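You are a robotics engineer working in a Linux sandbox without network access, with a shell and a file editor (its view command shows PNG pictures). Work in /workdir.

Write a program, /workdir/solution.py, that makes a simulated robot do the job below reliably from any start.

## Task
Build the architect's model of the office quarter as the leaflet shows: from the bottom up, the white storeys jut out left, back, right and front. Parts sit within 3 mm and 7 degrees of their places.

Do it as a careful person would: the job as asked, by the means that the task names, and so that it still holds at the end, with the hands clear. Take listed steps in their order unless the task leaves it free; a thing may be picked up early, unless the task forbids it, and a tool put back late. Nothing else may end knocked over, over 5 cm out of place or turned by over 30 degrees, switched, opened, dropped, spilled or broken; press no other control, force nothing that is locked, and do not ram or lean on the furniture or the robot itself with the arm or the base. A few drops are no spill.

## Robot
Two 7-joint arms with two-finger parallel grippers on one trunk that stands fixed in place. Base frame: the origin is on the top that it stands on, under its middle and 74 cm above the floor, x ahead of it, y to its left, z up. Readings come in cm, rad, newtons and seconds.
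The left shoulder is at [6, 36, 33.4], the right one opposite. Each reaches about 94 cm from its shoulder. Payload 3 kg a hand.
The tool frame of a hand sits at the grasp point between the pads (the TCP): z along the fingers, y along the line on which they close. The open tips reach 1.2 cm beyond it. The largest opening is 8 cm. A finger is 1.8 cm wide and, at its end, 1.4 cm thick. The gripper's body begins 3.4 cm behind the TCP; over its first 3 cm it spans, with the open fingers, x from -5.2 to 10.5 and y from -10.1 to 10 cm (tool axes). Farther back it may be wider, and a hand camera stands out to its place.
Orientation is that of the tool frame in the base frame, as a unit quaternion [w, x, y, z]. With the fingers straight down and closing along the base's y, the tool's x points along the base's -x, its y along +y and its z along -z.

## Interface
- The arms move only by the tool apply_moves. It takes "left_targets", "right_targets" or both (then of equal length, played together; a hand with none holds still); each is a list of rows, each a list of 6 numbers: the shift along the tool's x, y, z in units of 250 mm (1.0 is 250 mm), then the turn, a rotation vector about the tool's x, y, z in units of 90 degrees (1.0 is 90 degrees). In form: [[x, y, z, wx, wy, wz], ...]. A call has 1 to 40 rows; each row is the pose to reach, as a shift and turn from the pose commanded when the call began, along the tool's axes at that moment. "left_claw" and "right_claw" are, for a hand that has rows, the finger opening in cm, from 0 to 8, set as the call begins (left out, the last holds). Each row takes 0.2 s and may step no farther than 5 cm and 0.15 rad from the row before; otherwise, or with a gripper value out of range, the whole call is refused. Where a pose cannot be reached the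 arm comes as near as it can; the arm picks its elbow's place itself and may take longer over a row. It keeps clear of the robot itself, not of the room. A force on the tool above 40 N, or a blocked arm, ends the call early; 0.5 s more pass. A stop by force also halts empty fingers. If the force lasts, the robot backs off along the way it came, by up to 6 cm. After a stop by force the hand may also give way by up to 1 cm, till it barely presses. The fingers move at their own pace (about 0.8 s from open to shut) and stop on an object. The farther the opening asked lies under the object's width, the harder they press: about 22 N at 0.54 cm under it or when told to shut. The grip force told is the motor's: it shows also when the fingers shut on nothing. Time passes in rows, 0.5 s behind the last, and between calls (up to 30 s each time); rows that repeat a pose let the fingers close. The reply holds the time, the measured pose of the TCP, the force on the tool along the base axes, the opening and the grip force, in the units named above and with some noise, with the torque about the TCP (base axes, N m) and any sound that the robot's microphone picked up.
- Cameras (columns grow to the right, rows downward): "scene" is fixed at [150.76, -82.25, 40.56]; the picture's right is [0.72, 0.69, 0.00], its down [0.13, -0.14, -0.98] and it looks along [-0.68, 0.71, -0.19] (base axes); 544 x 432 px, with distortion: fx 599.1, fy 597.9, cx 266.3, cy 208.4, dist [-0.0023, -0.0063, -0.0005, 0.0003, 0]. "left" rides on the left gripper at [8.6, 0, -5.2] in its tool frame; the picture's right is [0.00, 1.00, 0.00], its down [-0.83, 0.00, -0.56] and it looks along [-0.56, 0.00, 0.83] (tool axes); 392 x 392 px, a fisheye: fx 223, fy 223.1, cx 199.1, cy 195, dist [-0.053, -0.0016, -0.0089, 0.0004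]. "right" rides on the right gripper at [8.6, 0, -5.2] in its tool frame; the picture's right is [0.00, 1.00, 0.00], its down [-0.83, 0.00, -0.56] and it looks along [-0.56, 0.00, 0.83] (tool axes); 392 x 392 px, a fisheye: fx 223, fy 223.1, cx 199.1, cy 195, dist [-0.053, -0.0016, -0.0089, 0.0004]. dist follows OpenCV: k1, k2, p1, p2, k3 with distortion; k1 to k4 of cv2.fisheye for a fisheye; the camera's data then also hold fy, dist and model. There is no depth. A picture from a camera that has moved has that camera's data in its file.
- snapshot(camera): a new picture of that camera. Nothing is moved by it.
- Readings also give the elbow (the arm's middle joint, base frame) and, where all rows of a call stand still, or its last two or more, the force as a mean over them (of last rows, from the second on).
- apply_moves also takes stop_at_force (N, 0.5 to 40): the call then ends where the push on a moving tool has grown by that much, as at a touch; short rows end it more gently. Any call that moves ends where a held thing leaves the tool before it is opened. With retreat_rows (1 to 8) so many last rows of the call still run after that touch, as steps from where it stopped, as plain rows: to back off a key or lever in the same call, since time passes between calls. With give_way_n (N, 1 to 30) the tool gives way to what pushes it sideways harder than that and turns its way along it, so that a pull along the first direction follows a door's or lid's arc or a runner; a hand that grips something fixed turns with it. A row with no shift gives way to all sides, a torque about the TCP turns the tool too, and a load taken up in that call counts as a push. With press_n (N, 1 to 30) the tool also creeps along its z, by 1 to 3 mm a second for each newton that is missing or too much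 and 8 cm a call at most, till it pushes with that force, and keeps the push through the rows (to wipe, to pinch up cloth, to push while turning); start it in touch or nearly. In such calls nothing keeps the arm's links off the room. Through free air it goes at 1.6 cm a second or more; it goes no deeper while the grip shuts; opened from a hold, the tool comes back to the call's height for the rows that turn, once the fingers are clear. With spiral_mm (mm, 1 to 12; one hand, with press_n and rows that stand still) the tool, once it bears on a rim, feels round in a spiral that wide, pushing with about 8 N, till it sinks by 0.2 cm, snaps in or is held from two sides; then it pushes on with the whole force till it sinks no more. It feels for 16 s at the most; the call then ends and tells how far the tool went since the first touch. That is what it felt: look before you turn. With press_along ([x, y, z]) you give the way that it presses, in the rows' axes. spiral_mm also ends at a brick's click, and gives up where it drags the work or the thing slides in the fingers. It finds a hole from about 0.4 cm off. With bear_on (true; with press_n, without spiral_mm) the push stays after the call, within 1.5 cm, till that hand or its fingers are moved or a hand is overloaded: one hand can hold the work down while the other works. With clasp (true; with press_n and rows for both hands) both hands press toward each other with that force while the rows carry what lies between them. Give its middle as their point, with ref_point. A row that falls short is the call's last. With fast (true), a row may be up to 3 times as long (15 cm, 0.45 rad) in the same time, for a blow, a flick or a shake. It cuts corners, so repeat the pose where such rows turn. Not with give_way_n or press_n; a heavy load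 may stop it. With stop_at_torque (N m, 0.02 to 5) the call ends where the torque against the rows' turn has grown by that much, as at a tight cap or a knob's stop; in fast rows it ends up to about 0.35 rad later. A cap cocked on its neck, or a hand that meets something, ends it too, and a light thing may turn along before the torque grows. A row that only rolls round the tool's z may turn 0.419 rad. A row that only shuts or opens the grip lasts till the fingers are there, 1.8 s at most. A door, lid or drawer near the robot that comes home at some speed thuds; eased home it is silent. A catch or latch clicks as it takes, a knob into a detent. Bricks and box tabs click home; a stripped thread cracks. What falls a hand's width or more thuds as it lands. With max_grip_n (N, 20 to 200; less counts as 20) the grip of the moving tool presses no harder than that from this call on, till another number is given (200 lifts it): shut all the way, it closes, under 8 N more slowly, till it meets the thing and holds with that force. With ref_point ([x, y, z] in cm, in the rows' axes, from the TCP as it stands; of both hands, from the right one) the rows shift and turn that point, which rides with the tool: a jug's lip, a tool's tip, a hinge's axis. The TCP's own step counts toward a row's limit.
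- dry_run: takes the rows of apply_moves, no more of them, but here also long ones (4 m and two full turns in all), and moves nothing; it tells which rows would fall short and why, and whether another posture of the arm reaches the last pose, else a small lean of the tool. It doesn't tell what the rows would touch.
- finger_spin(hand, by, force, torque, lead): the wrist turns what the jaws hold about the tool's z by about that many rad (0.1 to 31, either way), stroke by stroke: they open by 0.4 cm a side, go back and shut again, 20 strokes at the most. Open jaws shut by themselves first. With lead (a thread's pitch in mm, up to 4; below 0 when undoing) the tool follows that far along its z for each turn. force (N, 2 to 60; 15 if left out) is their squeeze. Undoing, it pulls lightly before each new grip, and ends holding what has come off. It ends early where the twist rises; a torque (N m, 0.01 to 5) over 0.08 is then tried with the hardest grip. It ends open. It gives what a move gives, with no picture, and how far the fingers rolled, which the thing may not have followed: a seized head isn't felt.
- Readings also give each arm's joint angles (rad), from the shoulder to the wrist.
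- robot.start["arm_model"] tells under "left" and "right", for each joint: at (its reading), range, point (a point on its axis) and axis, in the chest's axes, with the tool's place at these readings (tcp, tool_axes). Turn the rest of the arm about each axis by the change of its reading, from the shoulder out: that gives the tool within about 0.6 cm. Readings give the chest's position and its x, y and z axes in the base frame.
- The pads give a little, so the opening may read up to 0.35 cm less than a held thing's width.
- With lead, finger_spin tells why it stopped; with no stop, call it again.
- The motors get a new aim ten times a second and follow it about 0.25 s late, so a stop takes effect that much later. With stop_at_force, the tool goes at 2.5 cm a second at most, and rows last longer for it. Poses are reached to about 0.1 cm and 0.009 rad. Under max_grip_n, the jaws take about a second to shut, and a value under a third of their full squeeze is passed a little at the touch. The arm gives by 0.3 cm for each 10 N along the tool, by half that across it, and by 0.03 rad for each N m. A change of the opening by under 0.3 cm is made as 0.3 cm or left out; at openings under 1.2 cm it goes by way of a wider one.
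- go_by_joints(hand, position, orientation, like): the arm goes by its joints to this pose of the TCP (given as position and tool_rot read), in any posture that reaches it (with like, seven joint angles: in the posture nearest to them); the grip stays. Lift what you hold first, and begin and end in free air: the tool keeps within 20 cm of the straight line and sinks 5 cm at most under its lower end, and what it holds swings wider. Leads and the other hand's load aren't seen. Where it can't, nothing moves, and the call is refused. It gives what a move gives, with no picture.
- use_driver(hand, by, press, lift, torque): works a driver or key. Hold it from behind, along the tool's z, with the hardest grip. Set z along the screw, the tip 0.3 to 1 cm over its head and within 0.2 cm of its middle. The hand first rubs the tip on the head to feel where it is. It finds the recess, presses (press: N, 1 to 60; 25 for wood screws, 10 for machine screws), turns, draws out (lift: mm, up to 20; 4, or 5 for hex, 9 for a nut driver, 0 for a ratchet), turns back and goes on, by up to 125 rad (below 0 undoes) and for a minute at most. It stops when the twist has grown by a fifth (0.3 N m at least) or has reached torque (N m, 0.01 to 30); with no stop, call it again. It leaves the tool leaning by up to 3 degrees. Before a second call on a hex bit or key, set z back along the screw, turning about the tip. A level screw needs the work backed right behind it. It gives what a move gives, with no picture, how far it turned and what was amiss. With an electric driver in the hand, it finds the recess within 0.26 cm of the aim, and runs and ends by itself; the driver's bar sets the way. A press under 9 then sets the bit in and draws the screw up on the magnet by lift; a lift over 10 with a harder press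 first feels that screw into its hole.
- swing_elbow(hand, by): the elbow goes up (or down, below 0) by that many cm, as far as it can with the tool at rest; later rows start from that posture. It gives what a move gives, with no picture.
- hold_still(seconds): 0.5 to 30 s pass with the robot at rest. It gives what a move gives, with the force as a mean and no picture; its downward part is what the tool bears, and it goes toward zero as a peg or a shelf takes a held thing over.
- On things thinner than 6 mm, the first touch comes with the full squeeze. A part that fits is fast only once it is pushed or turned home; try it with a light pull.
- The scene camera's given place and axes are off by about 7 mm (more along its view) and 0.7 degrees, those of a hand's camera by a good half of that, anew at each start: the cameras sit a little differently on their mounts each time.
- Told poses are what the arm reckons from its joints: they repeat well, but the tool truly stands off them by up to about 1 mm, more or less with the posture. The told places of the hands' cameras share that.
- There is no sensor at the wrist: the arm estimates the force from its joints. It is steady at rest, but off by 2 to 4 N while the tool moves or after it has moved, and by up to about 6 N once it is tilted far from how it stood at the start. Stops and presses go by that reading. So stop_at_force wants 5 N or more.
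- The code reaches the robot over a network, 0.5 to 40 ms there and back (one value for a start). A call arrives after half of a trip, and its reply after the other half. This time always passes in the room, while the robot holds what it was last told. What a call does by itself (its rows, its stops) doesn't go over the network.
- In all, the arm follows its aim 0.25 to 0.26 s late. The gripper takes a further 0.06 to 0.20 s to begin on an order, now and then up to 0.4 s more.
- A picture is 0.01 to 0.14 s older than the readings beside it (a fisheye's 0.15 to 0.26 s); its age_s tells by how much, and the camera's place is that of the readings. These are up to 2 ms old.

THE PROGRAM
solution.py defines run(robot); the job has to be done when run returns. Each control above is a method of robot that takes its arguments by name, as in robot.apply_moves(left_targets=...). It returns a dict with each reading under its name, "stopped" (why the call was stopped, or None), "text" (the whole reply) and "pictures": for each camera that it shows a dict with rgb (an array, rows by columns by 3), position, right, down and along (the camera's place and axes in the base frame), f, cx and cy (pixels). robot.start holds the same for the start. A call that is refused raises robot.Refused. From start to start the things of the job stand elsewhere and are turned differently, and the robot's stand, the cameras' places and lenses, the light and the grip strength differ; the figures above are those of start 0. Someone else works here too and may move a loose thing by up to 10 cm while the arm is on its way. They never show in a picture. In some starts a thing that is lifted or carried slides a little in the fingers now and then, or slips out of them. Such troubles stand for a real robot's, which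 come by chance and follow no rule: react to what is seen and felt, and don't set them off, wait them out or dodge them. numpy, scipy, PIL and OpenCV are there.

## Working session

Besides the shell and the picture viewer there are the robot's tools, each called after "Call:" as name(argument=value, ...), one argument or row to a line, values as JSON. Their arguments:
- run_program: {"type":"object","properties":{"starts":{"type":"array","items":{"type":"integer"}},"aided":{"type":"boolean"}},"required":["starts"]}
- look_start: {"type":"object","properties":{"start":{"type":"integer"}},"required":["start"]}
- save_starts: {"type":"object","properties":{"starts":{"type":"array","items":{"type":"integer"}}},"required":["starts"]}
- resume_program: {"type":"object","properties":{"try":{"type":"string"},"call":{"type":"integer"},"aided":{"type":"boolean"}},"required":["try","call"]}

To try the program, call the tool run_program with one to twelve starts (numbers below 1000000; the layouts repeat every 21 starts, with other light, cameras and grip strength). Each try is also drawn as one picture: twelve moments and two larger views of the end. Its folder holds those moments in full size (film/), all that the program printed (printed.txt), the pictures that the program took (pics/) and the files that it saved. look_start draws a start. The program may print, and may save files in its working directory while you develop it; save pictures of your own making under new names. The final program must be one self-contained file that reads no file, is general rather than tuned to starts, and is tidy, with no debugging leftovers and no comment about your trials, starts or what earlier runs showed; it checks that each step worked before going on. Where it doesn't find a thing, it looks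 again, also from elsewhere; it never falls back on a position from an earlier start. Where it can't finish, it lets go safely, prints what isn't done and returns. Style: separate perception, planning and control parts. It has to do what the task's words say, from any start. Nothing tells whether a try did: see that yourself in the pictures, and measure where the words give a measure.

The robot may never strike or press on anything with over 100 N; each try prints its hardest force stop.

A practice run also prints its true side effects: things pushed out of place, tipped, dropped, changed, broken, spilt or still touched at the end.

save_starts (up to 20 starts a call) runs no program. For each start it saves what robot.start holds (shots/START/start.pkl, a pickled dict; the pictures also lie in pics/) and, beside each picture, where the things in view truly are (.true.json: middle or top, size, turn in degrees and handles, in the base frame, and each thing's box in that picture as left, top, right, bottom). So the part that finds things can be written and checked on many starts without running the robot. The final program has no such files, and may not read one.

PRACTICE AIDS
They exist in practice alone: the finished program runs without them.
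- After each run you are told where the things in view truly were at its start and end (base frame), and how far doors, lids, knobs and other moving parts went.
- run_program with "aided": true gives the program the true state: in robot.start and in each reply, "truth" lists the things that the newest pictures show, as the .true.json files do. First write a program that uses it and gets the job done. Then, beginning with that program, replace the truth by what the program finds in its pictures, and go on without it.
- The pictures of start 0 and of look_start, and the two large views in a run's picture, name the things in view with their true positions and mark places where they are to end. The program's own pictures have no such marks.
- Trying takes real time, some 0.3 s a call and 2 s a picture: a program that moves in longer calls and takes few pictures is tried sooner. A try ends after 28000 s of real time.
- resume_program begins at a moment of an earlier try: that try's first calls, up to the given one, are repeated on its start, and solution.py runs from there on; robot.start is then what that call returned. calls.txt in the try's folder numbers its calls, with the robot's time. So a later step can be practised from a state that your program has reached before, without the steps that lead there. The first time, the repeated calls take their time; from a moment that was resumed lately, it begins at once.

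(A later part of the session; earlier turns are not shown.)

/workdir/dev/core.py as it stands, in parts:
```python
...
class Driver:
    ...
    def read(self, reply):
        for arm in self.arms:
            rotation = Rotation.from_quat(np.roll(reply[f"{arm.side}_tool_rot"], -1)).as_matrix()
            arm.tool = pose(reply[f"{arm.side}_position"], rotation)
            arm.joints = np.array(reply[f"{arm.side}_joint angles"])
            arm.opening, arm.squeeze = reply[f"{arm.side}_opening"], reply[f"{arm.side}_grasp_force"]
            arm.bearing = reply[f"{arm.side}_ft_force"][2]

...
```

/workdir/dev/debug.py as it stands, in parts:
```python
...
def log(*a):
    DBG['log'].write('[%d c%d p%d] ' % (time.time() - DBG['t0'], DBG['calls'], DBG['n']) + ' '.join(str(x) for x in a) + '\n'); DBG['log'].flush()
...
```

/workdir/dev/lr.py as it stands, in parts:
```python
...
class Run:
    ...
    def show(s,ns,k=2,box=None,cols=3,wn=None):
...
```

```bash
cd /workdir; grep -nE "STAGED|DRAG|HINDR|TROUBLE|INSPECT|==== (straighten|check|step (6|16|2) )|confirm tree 1|stance|PLAN none|staging" runs/023_start1029/log.txt | sed -E 's/ +/ /g' | cut -c1-170 | tail -75
```

```text
351:[700 c341 p105] confirm tree 1 True [0.04 1.15]
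395:[781 c385 p114] STAGED tree [60.98 14.78 4.5 ]
397:[787 c388 p114] TROUBLE staged drop [60.98 14.78 4.5 ]
404:[802 c398 p118] ==== check_model
413:[818 c408 p122] confirm tree 1 True [0.05 1.71]
463:[913 c452 p132] ==== check_model
473:[931 c463 p136] confirm tree 1 True [0.05 2.05]
578:[1087 c535 p153] STAGED storey [44.99 -2.38 9.75]
579:[1091 c538 p153] TROUBLE staged drop [44.99 -2.38 9.75]
587:[1106 c548 p157] ==== check_model
597:[1123 c559 p161] confirm tree 1 True [0.06 2.23]
606:[1124 c559 p161] PLAN none 0.3s
608:[1129 c559 p161] PLAN none 0.3s
609:[1133 c559 p161] PLAN none 0.3s
610:[1134 c559 p161] PLAN none 0.3s
611:[1134 c559 p161] PLAN none 9.7s
619:[1157 c569 p165] PLAN none 0.3s
621:[1161 c569 p165] PLAN none 0.3s
622:[1165 c569 p165] PLAN none 0.3s
623:[1165 c569 p165] PLAN none 0.3s
624:[1165 c569 p165] PLAN none 8.7s
625:[1167 c569 p165] DRAG storey [47.04 -1.95 0.89] lean 0.0 yaw 177.5 2s 6.2 right shift [12. 0.01 0. ] tool [45.74 -1.9 5.21] lean 0 yaw 75
683:[1306 c622 p178] ==== step 16 tower top
690:[1342 c631 p179] STAGED tower top [48.98 13.3 14.25]
691:[1348 c634 p179] TROUBLE staged drop [48.98 13.3 14.25]
699:[1381 c652 p186] ==== check_model
708:[1398 c662 p190] confirm tree 1 True [0.43 3.47]
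709:[1398 c662 p190] INSPECT tree 1
712:[1410 c670 p193] confirm tree 1 True [0.48 3.52]
721:[1412 c670 p193] PLAN none 0.4s
722:[1412 c670 p193] stance 0.7s None
723:[1413 c670 p193] stance 1.0s None
724:[1413 c670 p193] HINDRANCES [] 2s
725:[1413 c670 p193] ==== straighten tree 1
726:[1414 c670 p193] stance 0.7s None
727:[1414 c670 p193] TROUBLE no hand gets at the leaning tree None
728:[1414 c670 p193] ==== step 16 tower top
729:[1424 c670 p193] PLAN none 0.4s
730:[1434 c670 p193] PLAN none 0.4s
731:[1434 c670 p193] PLAN none 0.7s
732:[1434 c670 p193] PLAN none 19.5s
742:[1475 c689 p200] PLAN none 0.4s
743:[1475 c689 p200] ==== step 16 tower top
744:[1485 c689 p200] PLAN none 0.4s
745:[1495 c689 p200] PLAN none 0.4s
746:[1496 c689 p200] PLAN none 0.8s
747:[1496 c689 p200] PLAN none 20.8s
748:[1496 c689 p200] DRAG tower top [50.92 17.91 5.1 ] lean 180.0 yaw 27.8 0s None
749:[1549 c689 p200] HINDRANCES [6, 5] 52s
750:[1550 c689 p200] HINDRANCES [] 1s
767:[1591 c705 p204] TROUBLE the tree did not stay where it was put [50.5 36.81 3.37]
773:[1614 c713 p208] HINDRANCES [4, 2] 12s
774:[1616 c713 p208] HINDRANCES [] 2s
789:[1651 c726 p211] HINDRANCES [] 5s
799:[1669 c733 p212] TROUBLE the solar roof slipped out of the fingers [43.11 19.65 10.01]
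810:[1735 c752 p219] HINDRANCES [] 6s
824:[1771 c766 p222] HINDRANCES [] 3s
837:[1814 c780 p225] HINDRANCES [] 6s
850:[1861 c795 p228] ==== check_model
858:[1875 c804 p232] INSPECT tree 2
867:[1888 c813 p235] INSPECT tree 4
874:[1905 c822 p238] HINDRANCES [] 2s
875:[1905 c822 p238] ==== step 2 solar roof
896:[1940 c838 p242] HINDRANCES [] 1s
904:[1944 c840 p243] TROUBLE the dome is not where it was [54.92 36.8 2.42]
912:[1957 c848 p247] HINDRANCES [] 1s
934:[1993 c863 p251] HINDRANCES [15, 14, 13] 5s
935:[2004 c863 p251] HINDRANCES [] 11s
948:[2051 c877 p254] HINDRANCES [] 4s
962:[2084 c890 p257] HINDRANCES [] 4s
1059:[2236 c970 p276] ==== step 16 tower top
1106:[2378 c1018 p287] ==== check_model
1116:[2390 c1027 p291] INSPECT tree 2
1124:[2401 c1035 p294] INSPECT tree 4
1131:[2414 c1044 p297] TROUBLE the job ends None
```

```bash
cd /workdir; grep -n "STAGED\|staging" runs/023_start1030/log.txt; awk '/STAGED storey/{f=1} f' runs/023_start1030/log.txt | grep -vE "  track|  plinth|  elbow|confirm" | sed -E 's/ +/ /g' | cut -c1-170 | head -60
```

```text
424:[887 c451 p130] STAGED tree [61.07 14.85  6.  ]
662:[1288 c652 p187] STAGED storey [45.04 -2.31 10.5 ]
[1288 c652 p187] STAGED storey [45.04 -2.31 10.5 ]
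[1291 c655 p187] TROUBLE staged drop [45.04 -2.31 10.5 ]
[1309 c666 p191] find storey 1.5s 
 0.52 [46.49 -2.56 0.91] lean 0.0 yaw 174.8 
[1309 c666 p191] LOOKED [45.04 -2.31 10.5 ] 2s missing [] 
 storey 0.52 [46.49 -2.56 0.91] lean 0.0 yaw 174.8 
[1309 c666 p191] ==== check_model
[1328 c677 p195] PLAN none 0.3s
[1328 c677 p195] ==== step 14 storey jutting front
[1333 c677 p195] PLAN none 0.3s
[1338 c677 p195] PLAN none 0.3s
[1339 c677 p195] PLAN none 0.3s
[1339 c677 p195] PLAN none 10.6s
[1360 c687 p199] find storey 1.3s 
 0.51 [46.45 -2.59 0.92] lean 0.0 yaw 174.7 
[1360 c687 p199] LOOKED [45.19 -2.44 2.46] 2s missing [] 
 storey 0.51 [46.45 -2.59 0.92] lean 0.0 yaw 174.7 
[1361 c687 p199] PLAN none 0.3s
[1361 c687 p199] ==== step 14 storey jutting front
[1366 c687 p199] PLAN none 0.3s
[1371 c687 p199] PLAN none 0.3s
[1372 c687 p199] PLAN none 0.3s
[1372 c687 p199] PLAN none 10.9s
[1373 c687 p199] DRAG storey [46.45 -2.59 0.92] lean 0.0 yaw 174.7 1s None
[1374 c687 p199] HINDRANCES [] 1s
[1397 c698 p203] find storey 1.3s 
 0.54 [46.46 -2.58 0.92] lean 0.0 yaw 174.7 
[1397 c698 p203] LOOKED [45.15 -2.47 2.47] 2s missing [] 
 storey 0.54 [46.46 -2.58 0.92] lean 0.0 yaw 174.7 
[1434 c731 p218] PLAN none 0.3s
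[1434 c731 p218] ==== step 14 storey jutting front
[1439 c731 p218] PLAN none 0.3s
[1444 c731 p218] PLAN none 0.3s
[1444 c731 p218] PLAN none 0.3s
[1444 c731 p218] PLAN none 10.2s
[1445 c731 p218] DRAG storey [46.44 -2.55 0.95] lean 0.2 yaw 174.9 1s None
[1446 c731 p218] HINDRANCES [] 1s
[1469 c741 p222] find storey 1.4s 
 0.53 [46.47 -2.57 0.93] lean 0.0 yaw 174.8 
[1469 c741 p222] LOOKED [45.14 -2.43 2.5 ] 2s missing [] 
 storey 0.53 [46.47 -2.57 0.93] lean 0.0 yaw 174.8 
[1505 c773 p237] PLAN none 0.3s
[1505 c773 p237] ==== step 14 storey jutting front
[1510 c773 p237] PLAN none 0.3s
[1515 c773 p237] PLAN none 0.3s
[1515 c773 p237] PLAN none 0.3s
[1515 c773 p237] PLAN none 10.0s
[1516 c773 p237] DRAG storey [46.45 -2.59 0.97] lean 0.3 yaw 174.5 1s None
[1517 c773 p237] HINDRANCES [] 1s
[1517 c773 p237] ==== check_model
[1538 c783 p241] TROUBLE the job ends None
[1540 c784 p241] end
```

```bash
cd /workdir; grep -A9 "DRAG \(solar\|storey\)" runs/023_start1029/log.txt | sed -E 's/ +/ /g' | cut -c1-190; cd dev; python - <<'E'
from lr import *
r=Run('023_start1029'); import re
L=open(r.d+'/log.txt').read()
ns=[int(m) for m in re.findall(r' p(\d+)\] DRAG (?:solar|storey)',L)]
r.show([ns[0]-1,ns[0],ns[0]+2,ns[1],ns[1]+2,187],k=1)
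E
```

```text
[332 c159 p58] DRAG solar roof [43.38 27.95 0.91] lean 0.0 yaw 0.3 11s 5.1 left shift [2.12 2.12 0. ] tool [43.07 27.64 3.86] lean 20 yaw 45
[345 c161 p59] track footbridge score 0.33 (was 0.40) seen 49 moved [-0.14 0.06 -0. -0.07 -0.24 -0.16] 
[345 c161 p59] track solar roof score 0.61 (was 0.65) seen 89 moved [ 0. 0. 0.01 -0.09 0.03 -0.02] 
[349 c163 p59] stopped: stopped in row 8 (left hand): the force on the tool changed .. as was asked; the commanded pose now lies on the row's line, as far along as the tool got
[349 c163 p59] feel True left to go [ 0.03 0.02 -0.78] F [-1.3 1.2 2.2] 
[357 c165 p59] feel False left to go [-0.03 -0.02 -0.17] F [-3.6 -0.3 9.1] 
[359 c166 p59] relieved (0.3,) F 0.4
[366 c171 p60] elbow left [-0.33 -0.23 0.02 2.4 0.01 0.97 -1.89]
[373 c177 p63] plinth True 0.66 seen 447 [48.96 12.78 0.87] lean 0.0 yaw 90.0
[373 c177 p63] track dome score 0.64 (was 0.71) seen 37 moved [-0.01 -0.01 0. -0.01 0.02 -0.07] 
--
[1167 c569 p165] DRAG storey [47.04 -1.95 0.89] lean 0.0 yaw 177.5 2s 6.2 right shift [12. 0.01 0. ] tool [45.74 -1.9 5.21] lean 0 yaw 75
[1175 c571 p166] track roof garden score 0.60 (was 0.61) seen 48 moved [-0.01 -0.02 0. 0.08 -0.06 0.35] 
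[1175 c571 p166] track storey score 0.56 (was 0.58) seen 123 moved [-0.01 -0.02 0. -0.22 0.05 0.16] 
[1179 c573 p166] stopped: stopped in row 8 (right hand): the force on the tool changed .. as was asked; the commanded pose now lies on the row's line, as far along as the tool got
[1179 c573 p166] feel True left to go [-0.01 0.07 -0.83] F [-0.6 -0.5 1.9] 
[1200 c575 p166] feel False left to go [ 0.02 -0.05 -0.16] F [-3.9 -0.2 5.7] 
[1203 c576 p166] relieved (0.3,) F -0.6
[1218 c586 p169] elbow left [-0.32 -0.23 0.01 2.4 0.01 0.97 -1.88]
[1221 c588 p170] plinth True 0.52 seen 316 [48.99 12.85 0.88] lean 0.0 yaw 89.8
[1221 c588 p170] track tower top score 0.47 (was 0.45) seen 58 moved [-0.01 0.04 -0. 0.06 -0.07 -0.1 ] 
```

View /tmp/a.png

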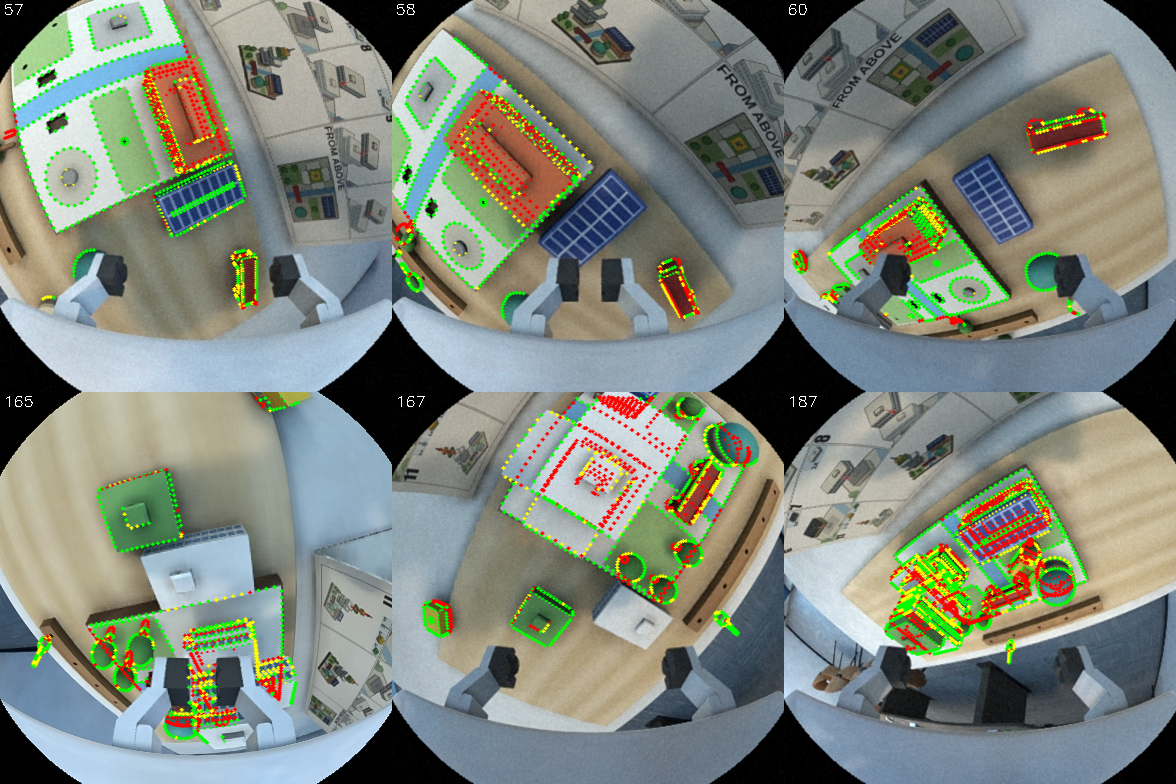

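```bash
cd /workdir; ls; ls src dev; wc -l src/*.py; cat dev/build.sh; cat dev/stage.py
```

```text
dev
layouts.txt
pics
runs
shots
solution.py
src
start0
dev:
base.py
build.sh
core.py
data.py
debug.py
edit.py
end021.txt
endcheck.py
exp1.py
fake.py
ff.sh
fin.py
found_008_start0.pkl
found_008_start10.pkl
found_008_start15.pkl
found_008_start16.pkl
found_008_start7.pkl
found_008_start8.pkl
found_009_start0.pkl
found_009_start1.pkl
found_009_start10.pkl
lr.py
mc1.pkl
mc2.pkl
post.py
scene.py
seats.py
seg.sh
sh.py
solution_v20.py
solution_v22.py
stage.py
sum.sh
sv.py
t_att.py
t_cal.py
t_drift.py
t_find.py
t_ho.py
t_lane.py
t_lay.py
t_lobby.py
t_m.py
t_mc.py
t_mc2.py
t_mcd.py
t_mcg.py
t_mcs.py
t_or.py
t_parts.py
t_pl.py
t_pl2.py
t_plan.py
t_post.py
t_retry.py
t_roof.py
t_s10.py
t_series.py
t_show.py
t_side.py
t_spots.py
t_state.py
t_survey.py
t_tree.py
t_x.py
touch.py
tower.py
tr.sh
vis.py
why.py

src:
1_geometry.py
2_kit.py
3_perception.py
4_planning.py
5_control.py
6_job.py
   194 src/1_geometry.py
   411 src/2_kit.py
   887 src/3_perception.py
   776 src/4_planning.py
   160 src/5_control.py
   731 src/6_job.py
  3159 total
#!/bin/bash
# build.sh        -> dev/core.py + solution.py with debug hooks (+ dev/stage.py) ; build.sh final -> clean solution.py
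cd /workdir; cat src/[1-6]_*.py > dev/core.py
if [ "$1" = final ]; then cp dev/core.py solution.py; else cat dev/core.py dev/debug.py dev/stage.py > solution.py; fi
STAGE.update({2: ((15.2, 5.7), 90, (0, 0)), 9: ((2, -12), 90, (50, 0)), 14: ((-15.2, 4), 90, (0, 0)), 16: ((0.5, 0), None, (0, 0))})
```

```bash
cd /workdir; cat src/6_*.py
```

```text
# ======================================================================================
# The job
# ======================================================================================

WORK_MIDDLE = (52.0, 10.0)
OVERVIEW_HEIGHT = 42.0
PLACE_TOLERANCE, CROWN_TOLERANCE, TURN_TOLERANCE = 0.3, 0.21, 7.0
TRIES_PER_STEP, SEARCHES_PER_STEP, TRIES_PER_MOVE = 12, 3, 4


def ring(radius, count):
    return [rotation[:2, 0] * radius for rotation in yaws(360 / count, 180 / count, 360)]


def seating_attempts(shape):
    """The offsets at which a part is tried on its seat in turn, and whether the hand then feels round in a spiral.

    Blocks come to the spiral late, as it may drag the plinth along.
    """
    straight, spiral = [((0, 0), False)], [((0, 0), True)]
    near, wide, wider = ([(offset, False) for offset in ring(*size)] for size in ((0.11, 4), (0.2, 6), (0.4, 8)))
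    if shape is TREE:
        return straight + 2 * spiral + straight + wide + wider
    if shape is SPIRE:
        return 4 * straight + wide + wider
    return 2 * straight + near + 2 * spiral + wide


class Scout:
    """Takes the hands about and keeps the picture of the world up to date."""

    def __init__(self, robot):
        self.driver, self.world = Driver(robot), World()
        self.arms = self.driver.arms
        self.planner = Planner(self.world, self.arms)

    def go(self, arm, goal, opening=None, alone=True):
        """Takes a hand to a tool pose; if it works alone, the other arm is parked first."""
        if alone:
            self.park(self.planner.other(arm))
        widest = None if opening is None else max(opening, arm.opening)
        tools = None if arm.sag > 0.8 and not arm.load else self.planner.route(arm, goal, widest)
        if tools is None:
            self.park(arm)
            tools = self.planner.route(arm, goal, widest)
        if tools is None:
            raise NoWay(f"the {arm.side} hand has no clear way")
        self.driver.travel(arm, tools, opening)

    def park(self, arm):
        if not arm.is_parked:
            tools = self.planner.route(arm, arm.parking)
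            if tools is None:
                self.unwind(arm)
                tools = self.planner.route(arm, arm.parking)
            if tools is None:
                raise NoWay(f"the {arm.side} hand has no clear way back")
            self.driver.travel(arm, tools)
        if arm.sag > 0.3:
            self.driver.raise_elbow(arm)

    def unwind(self, arm):
        """Rises into free air and takes up the usual posture there."""
        tools = self.planner.way_up(arm)
        if tools is not None:
            self.driver.travel(arm, tools)
            self.driver.raise_elbow(arm)

    def look(self, target, offset, arms=None, yaw=None):
        """A list with a view of a target from an offset, or from higher up; empty if no arm gets there."""
        arms = arms or [arm for arm in self.arms if arm.load is None]
        for rise in (0, 4, 9, 15):
            for arm, tool in self.planner.viewpoints(arms, target + offset + rise * EZ, target, yaw)[:2]:
                with contextlib.suppress(NoWay):
                    self.go(arm, tool, 8.0)
                    return [self.driver.picture(arm)]
        return []

    def look_around(self, target, distance, height, count=4, start=45):
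        return [view for rotation in yaws(360 / count, start, start + 359)
                for view in self.look(target, rotation @ (distance, 0, height))]

    def find_layout(self):
        for arm in self.arms:
            rise = max(0, arm.parking[2, 3] + 2 - arm.tool[2, 3])
            self.driver.travel(arm, leg(arm.tool, raised(arm.tool, rise)), 8.0)
        for shift in ((0, 0), (-8, 0), (0, -14), (0, 14)):
            middle = np.add(WORK_MIDDLE, shift)
            views = [view for arm in self.arms
                     for view in self.look(np.array([middle[0] + 5, middle[1] + 10 * arm.outward, 0]),
                                           (-9, 0, OVERVIEW_HEIGHT), [arm], 0)]
            if views and self.world.find_layout(views, middle):
                return views
        raise Trouble("the plinth, the board and the leaflet were not found")

    def survey_views(self, arm, shift=0.0):
        """Pictures of the arm's side of the board, from close above."""
        rows = enumerate((-32, -16, 0, 16, 32))
        spots = [(x + shift, y, BOARD_TOP) for row, x in rows for y in (11, -3, -16)[::(-1) ** row]]
        spots = transform(self.world.board.frame, spots)
        ours = [spot for spot in spots if (spot[1] > self.world.board.centre[1] - 8) == (arm.outward > 0)]
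        ours.sort(key=lambda spot: round(arm.outward * (spot[1] - self.world.board.centre[1]) / 16))
        return [view for spot in ours for view in self.look(spot, (-4.5, 0, 22), [arm], 0)]

    def board_space(self, top=5.0):
        return transform(self.world.board.frame, block_of_points((0, 0), (48, 26), top))

    def survey(self):
        """Finds the layout, learns how the cameras sit and finds the parts."""
        overviews, close, views = self.find_layout(), [], []
        for arm in self.arms[::-1]:
            for yaw in (80, 0, -90, -170):
                yaw *= arm.outward
                close += self.look(self.world.plinth.centre, turn(EZ, yaw) @ (-8, 0, 22), [arm], yaw)
            views += self.survey_views(arm)
        self.world.calibrate(overviews + close)
        self.world.track_layout(overviews + views)
        self.search(views + close, self.board_space())

    def missing(self):
        return self.world.missing([arm.load.thing for arm in self.arms if arm.load])

    def search(self, views, points):
        """Looks for the missing parts at the points; where a find is not beyond doubt, it looks again from near by."""
        world, search = self.world, Search(self.world, views, points)
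        for shape, count in self.missing().items():
            found = search.find(shape, count)
            sure = [result for result in found if beyond_doubt(shape, result)][:count]
            world.loose += [Thing(shape, result.frame, result.score) for result in sure]
            self.look_closer(shape, [result.frame for result in found if not beyond_doubt(shape, result)],
                             count - len(sure))

    def look_closer(self, shape, frames, count):
        """Looks from near by at some poses where a part may be, and takes in the best finds, up to a count."""
        world, unlikely = self.world, []
        for frame in frames[:count + 3]:
            centre = transform(frame, shape.anchor)
            if count == 0 or world.leaflet.body.distances(centre[None])[0] < 1.0:
                continue
            views, solids = self.look_around(centre, 10, 13, 3), world.solids()
            best = world.credit(shape, best_of([settle(shape, frame, views, solids),
                                                examine(shape, centre, views, solids)]))
            if best.score > LIKELY:
                world.loose.append(Thing(shape, best.frame, best.score))
                count -= 1
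            elif best.score > DOUBTFUL:
                unlikely.append(best)
        for result in sorted(unlikely, key=lambda result: -result.score):
            if count and plausibility(shape, result.frame, world.solids()) > 0.5:
                world.loose.append(Thing(shape, result.frame, result.score))
                count -= 1

    def look_again(self, spot):
        """Brings up to date what is known about the surroundings of a spot."""
        target = np.array([*spot[:2], BOARD_TOP])
        self.review(self.look_around(target, 9, 21), block_of_points(target, 16, 6))

    def look_everywhere(self, attempt):
        views = [view for arm in self.arms for view in self.survey_views(arm, (7, -7, 0)[attempt % 3])]
        self.review(views, self.board_space(5.0 + 5 * (attempt > 0)))

    def review(self, views, points):
        world = self.world
        over_plinth = [view for view in views if np.linalg.norm((view.eye - world.plinth.centre)[:2]) < 20]
        if over_plinth and not world.track_plinth(over_plinth):
            self.refind_plinth()
        world.track_loose(views)
        self.search(views, points)
        if over_plinth and self.missing():
            self.search_plinth(views, points)

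    def search_plinth(self, views, points):
        """Looks for missing parts on the plinth, where they stand out less, and at the next seats."""
        world = self.world
        points = points[world.plinth.body.distances(points * (1, 1, 0), 2.0) < 2.0]
        if len(points):
            self.search(views, points)
        for shape in self.missing():
            seats = [world.aim(index)
                     for index in world.open_steps() if STEPS[index].shape is shape and index not in world.seated]
            self.look_closer(shape, seats[:1], 1)

    def refind_plinth(self):
        if not self.world.find_plinth(self.look_around(self.world.plinth.centre, 10, 34, 3)):
            raise Trouble("the plinth is not where it was")


class Handler(Scout):
    """Picks parts up, passes them from hand to hand and sets them down."""

    @contextlib.contextmanager
    def trying(self, stance):
        """Makes the planner shy of a stance in which something goes wrong."""
        try:
            yield
        except Trouble as trouble:
            if not isinstance(trouble, Moved):
                self.planner.note_failure(stance)
            raise

    def withdraw(self, arm):
        self.driver.travel(arm, leg(arm.commanded, backed(arm.commanded, STAND_OFF), stride=2.0))

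    def take(self, thing, stance, check):
        """Brings a hand from its stand-off to a part and closes it. The check refits the part on the way."""
        arm, grasp, name, views = stance.arm, stance.grasp, thing.shape.name, []
        for distance in (3.0, 0.0) if thing.shape.is_peg else (0.0,):
            views.append(self.driver.picture(arm))
            check(thing, stance, views)
            goal = thing.frame @ grasp.hold
            self.driver.glide(arm, backed(goal, (goal[:3, 3] - arm.tool[:3, 3]) @ goal[:3, 2]))
            self.driver.feel(arm, backed(goal, distance), 0.5)
            if np.linalg.norm(backed(goal, distance)[:3, 3] - arm.tool[:3, 3]) > 0.3:
                self.withdraw(arm)
                raise Missed(f"the hand met something on its way to the {name}", thing.centre)
        offset = transform(inverse(goal), arm.tool[:3, 3]) * (1, 0, 1)
        if not self.driver.close_on(arm, grasp.width):
            self.driver.release(arm, stance.opening)
            self.withdraw(arm)
            raise Missed(f"the fingers did not close on the {name}", thing.centre)
        grasp = Grasp(thing.shape, grasp.hold @ pose(offset), grasp.width)
        return Load(thing, grasp, grasp)

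    def check_room(self, obstacles, thing, stance):
        tool = thing.frame @ stance.grasp.hold
        if min(obstacles.gap(hand_body(stance.opening), backed(tool, distance)) for distance in (0, 1, 2, 4)) < -0.3:
            raise Trouble(f"there is no room for the hand at the {thing.shape.name}")

    def check_lying(self, thing, stance, views):
        gone = self.world.track_loose(views, thing)
        if gone:
            raise Moved(f"the {gone[0].shape.name} is not where it was", gone[0].centre)
        marked = turned_by_marks(thing.shape, thing.frame, views, self.world.solids(thing))
        if not np.allclose(marked, thing.frame):
            thing.move_to(marked)
            raise Moved(f"the {thing.shape.name} lies the other way round")
        self.check_room(self.planner.obstacles([thing]), thing, stance)

    def check_offered(self, thing, stance, views):
        giver = self.planner.other(stance.arm)
        hand = giver.load.grasp.hand.placed(giver.tool)
        result = fit(thing.shape, thing.frame, views, hand.solids, belief(0.15, 2), expected=giver.load_frame)
        if result.score > DOUBTFUL:
            thing.move_to(result.frame)
        self.check_room(hand, thing, stance)

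    def pick(self, thing, stance):
        arm = stance.arm
        thing.move_to(stance.frame)
        self.go(arm, backed(stance.frame @ stance.grasp.hold, STAND_OFF), stance.opening)
        try:
            arm.load = self.take(thing, stance, self.check_lying)
        except Missed:
            self.world.forget(thing)
            raise
        self.world.loose.remove(thing)
        self.driver.travel(arm, leg(arm.commanded, raised(arm.commanded, 3.5), stride=1.2))

    def measure_load(self, arm, view, height_known=False):
        """Refits how the load sits in the fingers."""
        as_taken = arm.tool @ inverse(arm.load.first_grasp.hold)
        result = measure_held(arm.load.thing.shape, arm.load_frame, view, self.world.solids(), as_taken, height_known)
        arm.hold_at(result.frame if result.score > DOUBTFUL / 2 else arm.load_frame)

    def hand_over(self, give, take):
        giver, taker, thing = give.arm, take.arm, give.arm.load.thing
        self.go(giver, give.frame @ giver.load.grasp.hold)
        self.measure_load(giver, self.driver.picture(giver))
        giver.hold_at(thing.frame @ inverse(give.frame) @ take.frame)
        giver.load = giver.load._replace(first_grasp=giver.load.grasp)
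        self.go(taker, backed(thing.frame @ take.grasp.hold, STAND_OFF), take.opening, alone=False)
        taker.load = self.take(thing, take, self.check_offered)
        self.driver.release(giver, give.opening)
        self.withdraw(giver)

    def leave_loose(self, arm, opening):
        thing = arm.load.thing
        thing.move_to(arm.load_frame)
        thing.moves += 1
        self.driver.relieve(arm)
        self.driver.release(arm, opening)
        self.world.loose.append(thing)
        self.withdraw(arm)

    def put_down(self, stance):
        """Leaves the load at a free spot."""
        arm, thing = stance.arm, stance.arm.load.thing
        self.go(arm, raised(stance.frame, 3) @ arm.load.grasp.hold)
        self.measure_load(arm, self.driver.picture(arm))
        self.driver.glide(arm, raised(stance.frame, 2.5) @ arm.load.grasp.hold)
        self.driver.feel(arm, raised(stance.frame, -0.3) @ arm.load.grasp.hold, 0.3)
        self.leave_loose(arm, stance.opening)
        if self.world.track_loose([self.driver.picture(arm)], thing):
            raise Moved(f"the {thing.shape.name} did not stay where it was put", thing.centre)

    def drag(self, plan):
        """Slides a part under the fingertips, and looks where it has come to lie."""
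        thing, arm, before = plan.thing, plan.arm, plan.thing.centre
        self.go(arm, raised(plan.tool, STAND_OFF), DRAG_OPENING)
        if self.world.track_loose([self.driver.picture(arm)], thing):
            raise Moved(f"the {thing.shape.name} is not where it was", before)
        tool = shifted(plan.tool, thing.centre - before)
        self.driver.glide(arm, raised(tool, 1.0))
        if self.driver.feel(arm, raised(tool, -DRAG_SINK), 0.2):
            self.driver.wipe(arm, plan.shift)
< truncated lines 306-428 >
...x].shape is not TREE:
            off = self.off_aim(arm, index)
            return np.linalg.norm(off[:2]) < 0.6 and off[2] < 0.5
        view = self.sight_tree(arm)
        trunk = self.world.aim(index)[:3, 3] + np.outer(TREE_DEPTH + np.array([0.3, 0.6, 0.9]), EZ)
        if view.sees(trunk, self.world.solids()).sum() >= 2:
            self.measure_load(arm, view)
            if np.linalg.norm(self.off_aim(arm, index)) > 0.48 or degrees_between(arm.load_frame[:3, 2], EZ) > 16:
                return False
        elif self.off_aim(arm, index)[2] > 0.8:
            return False
        self.measure_crown(arm, index, view)
        return True

    def set_upright(self, arm, index):
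        """Turns the held tree about its hole till it stands straight, and lets it settle between loose fingers."""
        for _ in range(2):
            if 0.04 < np.linalg.norm(self.off_aim(arm, index)[:2]) < 0.7:
                self.driver.glide(arm, self.world.righting(index, arm.load_frame) @ arm.tool, 0.2)
        self.driver.release(arm, arm.load.grasp.width + 0.25)

    def leave_seated(self, arm, index, opening):
        """Lets go without any push on the part, and checks that it sits right."""
        world, thing, aim = self.world, arm.load.thing, self.world.aim(index)
        frame = aim if thing.shape.is_peg else raised(arm.load_frame, aim[2, 3] - arm.load_frame[2, 3])
        self.driver.relieve(arm, 0.12 * thing.shape.is_peg)
        if thing.shape is TREE:
            self.set_upright(arm, index)
        self.driver.release(arm, opening)
        thing.move_to(frame)
        world.seated[index] = thing
        self.withdraw(arm)
        view = self.driver.picture(arm)
        if not (world.track_plinth([view]) and self.plainly_in_place(index, [view], 0.75)):
            self.inspect(index)

    def check_seated(self, thing, stance, views):
        self.world.track_plinth(views[-1:])
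        result = self.world.track(thing, views)
        if result.score <= DOUBTFUL:
            raise Missed(f"the {thing.shape.name} is not seen at its place", thing.centre)
        thing.move_to(result.frame)
        self.check_room(self.planner.obstacles([thing]), thing, stance)

    def straighten(self, index):
        """Takes a tree that leans in its hole by the crown and sets it upright, without pulling it out."""
        world, stance = self.world, self.planner.plan_straightening(index)
        if stance is None:
            self.tries[index] = TRIES_PER_STEP
            raise Trouble("no hand gets at the leaning tree")
        arm, thing = stance.arm, world.seated[index]
        with self.trying(stance):
            thing.move_to(stance.frame)
            self.go(arm, backed(stance.frame @ stance.grasp.hold, STAND_OFF), stance.opening)
            arm.load = self.take(thing, stance, self.check_seated)
            world.unseat(index)
            self.measure_crown(arm, index, self.sight_tree(arm))
            self.leave_seated(arm, index, stance.opening)

    def seat(self, index, stance):
        """Lowers the load onto its stud or into its hole and lets go, unless that has to be planned anew."""
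        arm, step, world = stance.arm, STEPS[index], self.world
        variant, on_rim = inverse(world.aim(index)) @ stance.frame, False

        def tool_at(height, offset=(0, 0)):
            return shifted(world.aim(index), (*offset, height)) @ variant @ arm.load.grasp.hold

        self.go(arm, tool_at(step.depth + HIGH_HOVER))
        self.measure_load(arm, self.driver.picture(arm))
        self.come_down(arm, tool_at(step.depth + HOVER))
        for attempt, (offset, feeling_round) in enumerate(seating_attempts(step.shape)):
            if not self.sight_seat(arm, index, on_rim):
                return
            obstacles = self.planner.obstacles()
            openings = (approach(obstacles, tool_at(0), stance.grasp.width, least)[1] for least in (-0.05, -0.3))
            opening = next(filter(None, openings), None)
            if opening is None:
                return
            above = max(step.depth + 0.3, arm.load_frame[2, 3] - world.aim(index)[2, 3] - 0.4)
            self.driver.feel(arm, tool_at(above, offset), 0.4)
            height = self.lower(arm, index, tool_at(-0.3, offset), feeling_round)
            if height < 0.25 and self.is_home(arm, index):
                self.leave_seated(arm, index, opening)
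                return
            on_rim = step.shape.is_peg and abs(height - step.depth) < 0.05
            self.driver.relieve(arm, max(step.depth - height, 0) + 0.5)
            if height > step.depth + 0.5 and attempt > 0:
                break
        raise Trouble(f"the {step.name} would not go home", world.aim(index)[:3, 3])

    def refit(self, index, views):
        """Refits a seated part in the views. Tells whether they show it."""
        thing = self.world.seated[index]
        result = self.world.track(thing, views)
        if result.score > DOUBTFUL:
            thing.move_to(result.frame)
        return result.score > DOUBTFUL

    def in_place(self, index, frame, margin):
        """Whether a pose is at a step's place, within a share of the tolerance. A tree's lean is told by its crown."""
        distance, angle = self.world.misfit(index, frame)
        if STEPS[index].shape is TREE:
            return distance < margin * CROWN_TOLERANCE and angle < max(margin, 1) * TURN_TOLERANCE
        return distance < margin * PLACE_TOLERANCE and angle < margin * TURN_TOLERANCE

    def plainly_in_place(self, index, views, margin):
        """Whether views from afar leave no doubt about a seated part. They show only half of a tree's lean."""
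        thing = self.world.seated[index]
        return self.refit(index, views) and self.in_place(index, thing.frame, 0.55 if thing.shape is TREE else margin)

    def may_stay(self, index):
        """Whether a seated part that was measured from near by sits well enough. Trees in the open must do better."""
        thing = self.world.seated[index]
        if thing.shape is not TREE:
            return self.in_place(index, thing.frame, 0.9)
        if not any(other.shape is STOREY for other in self.world.seated.values()):
            return self.in_place(index, thing.frame, 0.7)
        return self.in_place(index, thing.frame, 0.9) or (self.in_place(index, thing.frame, 1.2)
                                                          and bool(self.planner.hemming_in(index)))

    def inspect(self, index, change=np.eye(4)):
        """Looks at the top part of a stack from several sides. If it is amiss, it counts as leaning or as loose again.

        The change is how the part above has been moved.
        """
        world, thing = self.world, self.world.seated[index]
        views = self.look_around(thing.centre, 12, 11, 3)
        if not world.track_plinth(views):
            self.refind_plinth()
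        world.leaning.discard(index)
        seen = self.refit(index, views)
        if len(views) < 2 or seen and self.may_stay(index):
            return
        if seen and thing.shape is TREE and self.in_place(index, thing.frame, 3):
            print(f"{STEPS[index].name}: it leans in its hole.")
            world.leaning.add(index)
            return
        solids = world.solids(thing)
        right = fit(thing.shape, world.place(index), views, solids, belief(0.08, 1.5))
        other = locate_near(thing.shape, [thing.frame, change @ thing.frame], views, solids)
        least = DOUBTFUL / 2 if thing.shape is SPIRE else DOUBTFUL
        if self.in_place(index, right.frame, 1) and right.score > max(least, 0.9 * other.score):
            thing.move_to(right.frame)
            return
        print(f"{STEPS[index].name}: it does not sit right.")
        world.loose.append(world.unseat(index))
        if other.score > DOUBTFUL:
            change = other.frame @ inverse(thing.frame)
            thing.move_to(other.frame)
        if STEPS[index].carrier is not None:
            self.inspect(STEPS[index].carrier, change)
        if other.score <= DOUBTFUL:
            self.look_again(thing.centre)

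    def carry_out(self, index, plan):
        with self.trying(plan.pick):
            self.pick(plan.thing, plan.pick)
        if not plan.seats:
            with self.trying(plan.drop):
                self.put_down(plan.drop)
            return
        for _ in range(4):
            with contextlib.suppress(NoWay), self.trying(plan.drop):
                if plan.meeting:
                    self.hand_over(*plan.meeting)
                self.seat(index, plan.drop)
            if not any(arm.load for arm in self.arms):
                return
            holder = next(arm for arm in self.arms if arm.load)
            plan = self.planner.plan_seating(index, [plan.thing], held=holder.holding)
            if plan is None:
                break
        raise Trouble(f"the {STEPS[index].name} cannot be seated as it is held")

    def look_for(self, shape, attempt):
        """Looks anew at the known parts of a kind and, failing those, over the whole table."""
        known = [thing for thing in self.world.loose if thing.shape is shape]
        for thing in known:
            self.world.loose.remove(thing)
            self.look_again(thing.centre)
        if attempt or not known:
            self.look_everywhere(attempt)

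    def check_model(self):
        """Looks at the whole model from all sides, and more closely at each stack whose top seems amiss."""
        world = self.world
        views = self.look_around(world.plinth.centre + 5 * EZ, 19, 20)
        if not world.track_plinth(views):
            self.refind_plinth()
        for index in world.stack_tops():
            best = best_views(views, world.seated[index].centre + EZ, [], 4) or views
            if not self.plainly_in_place(index, best, 0.9) or index in world.leaning:
                self.inspect(index)

    def next_step(self):
        """The first step that is not done, has its carrier and has not been given up; else None."""
        return next((index for index in self.world.open_steps()
                     if self.tries[index] < TRIES_PER_STEP and self.searches[index] <= SEARCHES_PER_STEP), None)

    def take_down(self, steps, shunned):
        """Moves the parts of seated steps to free spots, far from shunned points."""
        for index in steps:
            if index in self.world.seated:
                print(f"{STEPS[index].name}: it is in the way and comes off for a while.")
                thing = self.world.unseat(index)
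                self.world.loose.append(thing)
                self.move_away(thing, shunned)

    def move_away(self, thing, shunned):
        """Moves a loose part to a free spot, after taking down as much of the model as shuts it in."""
        shape, spot, shunned = thing.shape, thing.centre, [*shunned, thing.centre]
        for _ in range(TRIES_PER_MOVE):
            hindrances = self.planner.shutting_in(thing)
            if hindrances:
                self.take_down(hindrances, shunned)
            elif plan := self.planner.plan_set_down(thing, shunned=shunned):
                with self.mending(f"Moving the {shape.name}"):
                    self.carry_out(None, plan)
            thing = self.world.loose_at(shape, spot)
            if thing is None:
                return
        raise Trouble(f"the {shape.name} could not be moved away")

    def dig_out(self, index):
        """Frees a step's part, or one that lies in its way, by a slide or else from the model round it.

        Tells whether there was a way to.
        """
        own = [thing for thing in self.world.loose if thing.shape is STEPS[index].shape]
        for thing in self.planner.uppermost(self.planner.on_seat(index) + own):
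            if self.tries[index] <= TRIES_PER_STEP // 2 and (drag := self.planner.plan_drag(thing)):
                print(f"{STEPS[index].name}: no hand gets at the {thing.shape.name}, so it is slid aside.")
                self.drag(drag)
                return True
            if hindrances := self.planner.shutting_in(thing):
                self.take_down(hindrances, [thing.centre])
                if thing := self.world.loose_at(thing.shape, thing.centre):
                    self.move_away(thing, [])
                return True
        return False

    def try_step(self, index):
        self.tries[index] += 1
        self.take_down(self.planner.hemming_in(index), [self.world.place(index)[:3, 3]])
        if index in self.world.leaning:
            self.straighten(index)
            return
        plan = self.planner.plan_step(index)
        stuck = self.tries[index] == TRIES_PER_STEP // 2 if plan else self.searches[index] > 0
        if stuck and self.dig_out(index):
            return
        if plan:
            self.carry_out(index, plan)
            return
        self.searches[index] += 1
        if self.searches[index] <= SEARCHES_PER_STEP:
            self.look_for(STEPS[index].shape, self.searches[index] - 1)

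    def clear_surroundings(self):
        """Moves newly found parts away that could not be taken once the model stands next to them."""
        for thing in list(self.world.loose):
            if thing in self.world.loose and thing not in self.vetted:
                self.vetted.add(thing)
                with self.mending(f"Moving the {thing.shape.name}"):
                    if plan := self.planner.plan_rescue(thing):
                        self.carry_out(None, plan)

    def ends_trees(self, index):
        """Whether a step was the last tree to be planted or straightened, with a step of another kind to come."""
        following = self.next_step()
        return STEPS[index].shape is TREE and following is not None and STEPS[following].shape is not TREE

    def build(self):
        """Does the steps in order. The model is checked when it may have been shaken, after the trees and last."""
        self.survey()
        checked = False
        while (index := self.next_step()) is not None or not checked:
            checked = self.check_due or index is None
            if checked:
                with self.mending("Checking"):
                    self.check_model()
                self.check_due = False
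                continue
            self.clear_surroundings()
            with self.mending(STEPS[index].name):
                self.try_step(index)
                self.check_due |= self.ends_trees(index)

    def finish(self):
        """Leaves the hands empty and clear of the model."""
        self.recover(Trouble("the job ends"))
        for arm in self.arms:
            self.park(arm)


def run(robot):
    builder = Builder(robot)
    for phase in (builder.build, builder.finish):
        try:
            phase()
        except Trouble as trouble:
            print(f"Stopped: {trouble}.")
    undone = [STEPS[index].name for index in builder.world.undone()]
    print("Not done: " + ", ".join(undone) + "." if undone else "The model is built.")
```

```bash
cd /workdir; sed -n 300,432p src/6_job.py
```

```text
        if self.world.track_loose([self.driver.picture(arm)], thing):
            raise Moved(f"the {thing.shape.name} is not where it was", before)
        tool = shifted(plan.tool, thing.centre - before)
        self.driver.glide(arm, raised(tool, 1.0))
        if self.driver.feel(arm, raised(tool, -DRAG_SINK), 0.2):
            self.driver.wipe(arm, plan.shift)
        self.driver.relieve(arm, 0.3)
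        self.driver.glide(arm, raised(arm.commanded, STAND_OFF))
        self.world.loose.remove(thing)
        self.look_again(thing.centre + plan.shift / 2)

    def empty_hands(self):
        """Sets down whatever a hand holds; where no free spot can be reached, it is lowered where it is."""
        for arm in self.arms:
            if arm.load:
                thing = arm.load.thing
                plan = (self.planner.plan_set_down(thing, arm.holding)
                        or self.planner.plan_set_down(thing, arm.holding, least=-0.6))
                if plan:
                    with self.trying(plan.drop):
                        self.put_down(plan.drop)
                    continue
                self.driver.feel(arm, raised(arm.tool, -arm.load_frame[2, 3]), 0.5)
                self.leave_loose(arm, arm.opening + 1.0)
                raise Trouble(f"the {thing.shape.name} had to be left where it was", thing.centre)

    def recover(self, trouble):
        """Empties the hands and looks where things went wrong."""
        spots = [trouble.spot]
        for _ in range(4):
            try:
                self.empty_hands()
                while spots:
                    spot = spots.pop()
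                    if spot is not None:
                        self.look_again(spot)
                return
            except Trouble as further:
                print(f"While recovering: {further}.")
                spots.append(further.spot)


class Builder(Handler):
    """Builds the model step by step, checking each."""

    def __init__(self, robot):
        super().__init__(robot)
        self.tries, self.searches = Counter(), Counter()
        self.check_due, self.vetted = False, set()

    @contextlib.contextmanager
    def mending(self, task):
        """Reports a trouble and recovers from it. One near the model calls for a check of that."""
        try:
            yield
        except Trouble as trouble:
            print(f"{task}: {trouble}.")
            self.recover(trouble)
            self.check_due |= trouble.spot is not None and self.world.near_model(trouble.spot)

    def come_down(self, arm, goal):
        """Brings a load to a tool pose close by, and stays off anything that it touches sooner than thought."""
        tools = self.planner.route(arm, goal)
        if tools is None:
            raise NoWay(f"the {arm.side} hand has no clear way down")
        if self.driver.play(arm, tools + [goal] * 2, stop_at_force=TOUCH_FORCE):
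            self.driver.relieve(arm, HOVER)

    def sight_seat(self, arm, index, height_known):
        """Measures the load, the plinth and the carrier in one picture. False if the plinth has been moved."""
        world, view = self.world, self.driver.picture(arm)
        self.measure_load(arm, view, height_known)
        hiding = arm.load.thing.body.solids
        if not world.track_plinth([view], hiding):
            self.park(arm)
            self.refind_plinth()
            return False
        if STEPS[index].carrier is not None:
            carrier = world.seated[STEPS[index].carrier]
            result = world.track(carrier, [view], hiding, 0.1)
            if result.score <= DOUBTFUL:
                result = best_of([result, world.track(carrier, [view], hiding, 0.2)])
            if result.score > DOUBTFUL and self.in_place(STEPS[index].carrier, result.frame, 1.5):
                carrier.move_to(result.frame)
            elif result.score < DOUBTFUL / 2 and result.seen > 25:
                raise Trouble(f"the {carrier.shape.name} is not seen at its place", carrier.centre)
        return True

    def lower(self, arm, index, goal, feeling_round):
        """Lowers the load to a touch, and presses it on where it may slide home. Returns how high it stays."""
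        step = STEPS[index]

        def height():
            return arm.load_frame[2, 3] - self.world.aim(index)[2, 3]

        self.driver.feel(arm, goal, 0.15)
        if step.shape.is_peg and -0.22 < height() - step.depth < 0.8:
            arm.hold_at(raised(arm.load_frame, step.depth - height()))
        if feeling_round and height() > 0.4 * step.depth:
            self.check_due = True
            self.driver.feel_round(arm, TOUCH_FORCE)
        if step.shape is not SPIRE and 0.15 < height() < step.depth - 0.3 * step.shape.is_peg:
            self.driver.feel(arm, raised(arm.tool, -height() - 0.7), 0.1, PRESS_FORCE)
        if step.shape.is_peg and 0 < height() < 0.45 * step.depth:
            arm.hold_at(raised(arm.load_frame, -height()))
        return height()

    def off_aim(self, arm, index):
        """The shift from the load's anchor to where that belongs."""
        anchor = STEPS[index].shape.anchor
        return transform(self.world.aim(index), anchor) - transform(arm.load_frame, anchor)

    def sight_tree(self, arm):
        """A picture of a held tree in its hole, in which the plinth has been refitted."""
        view = self.driver.picture(arm)
        self.world.track_plinth([view], TREE.body.placed(arm.load_frame).solids)
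        return view

    def measure_crown(self, arm, index, view):
        """Refits a held tree that is known to stand on the bottom of its hole."""
        arm.hold_at(raised(arm.load_frame, self.off_aim(arm, index)[2]))
        self.measure_load(arm, view, height_known=True)

    def is_home(self, arm, index):
        """Whether a load that went down all the way is on its seat, and did not just slide in the fingers.

        For a tree a picture has to bear that out, if it shows the trunk.
        """
        if STEPS[index].shape is not TREE:
            off = self.off_aim(arm, index)
            return np.linalg.norm(off[:2]) < 0.6 and off[2] < 0.5
        view = self.sight_tree(arm)
        trunk = self.world.aim(index)[:3, 3] + np.outer(TREE_DEPTH + np.array([0.3, 0.6, 0.9]), EZ)
```

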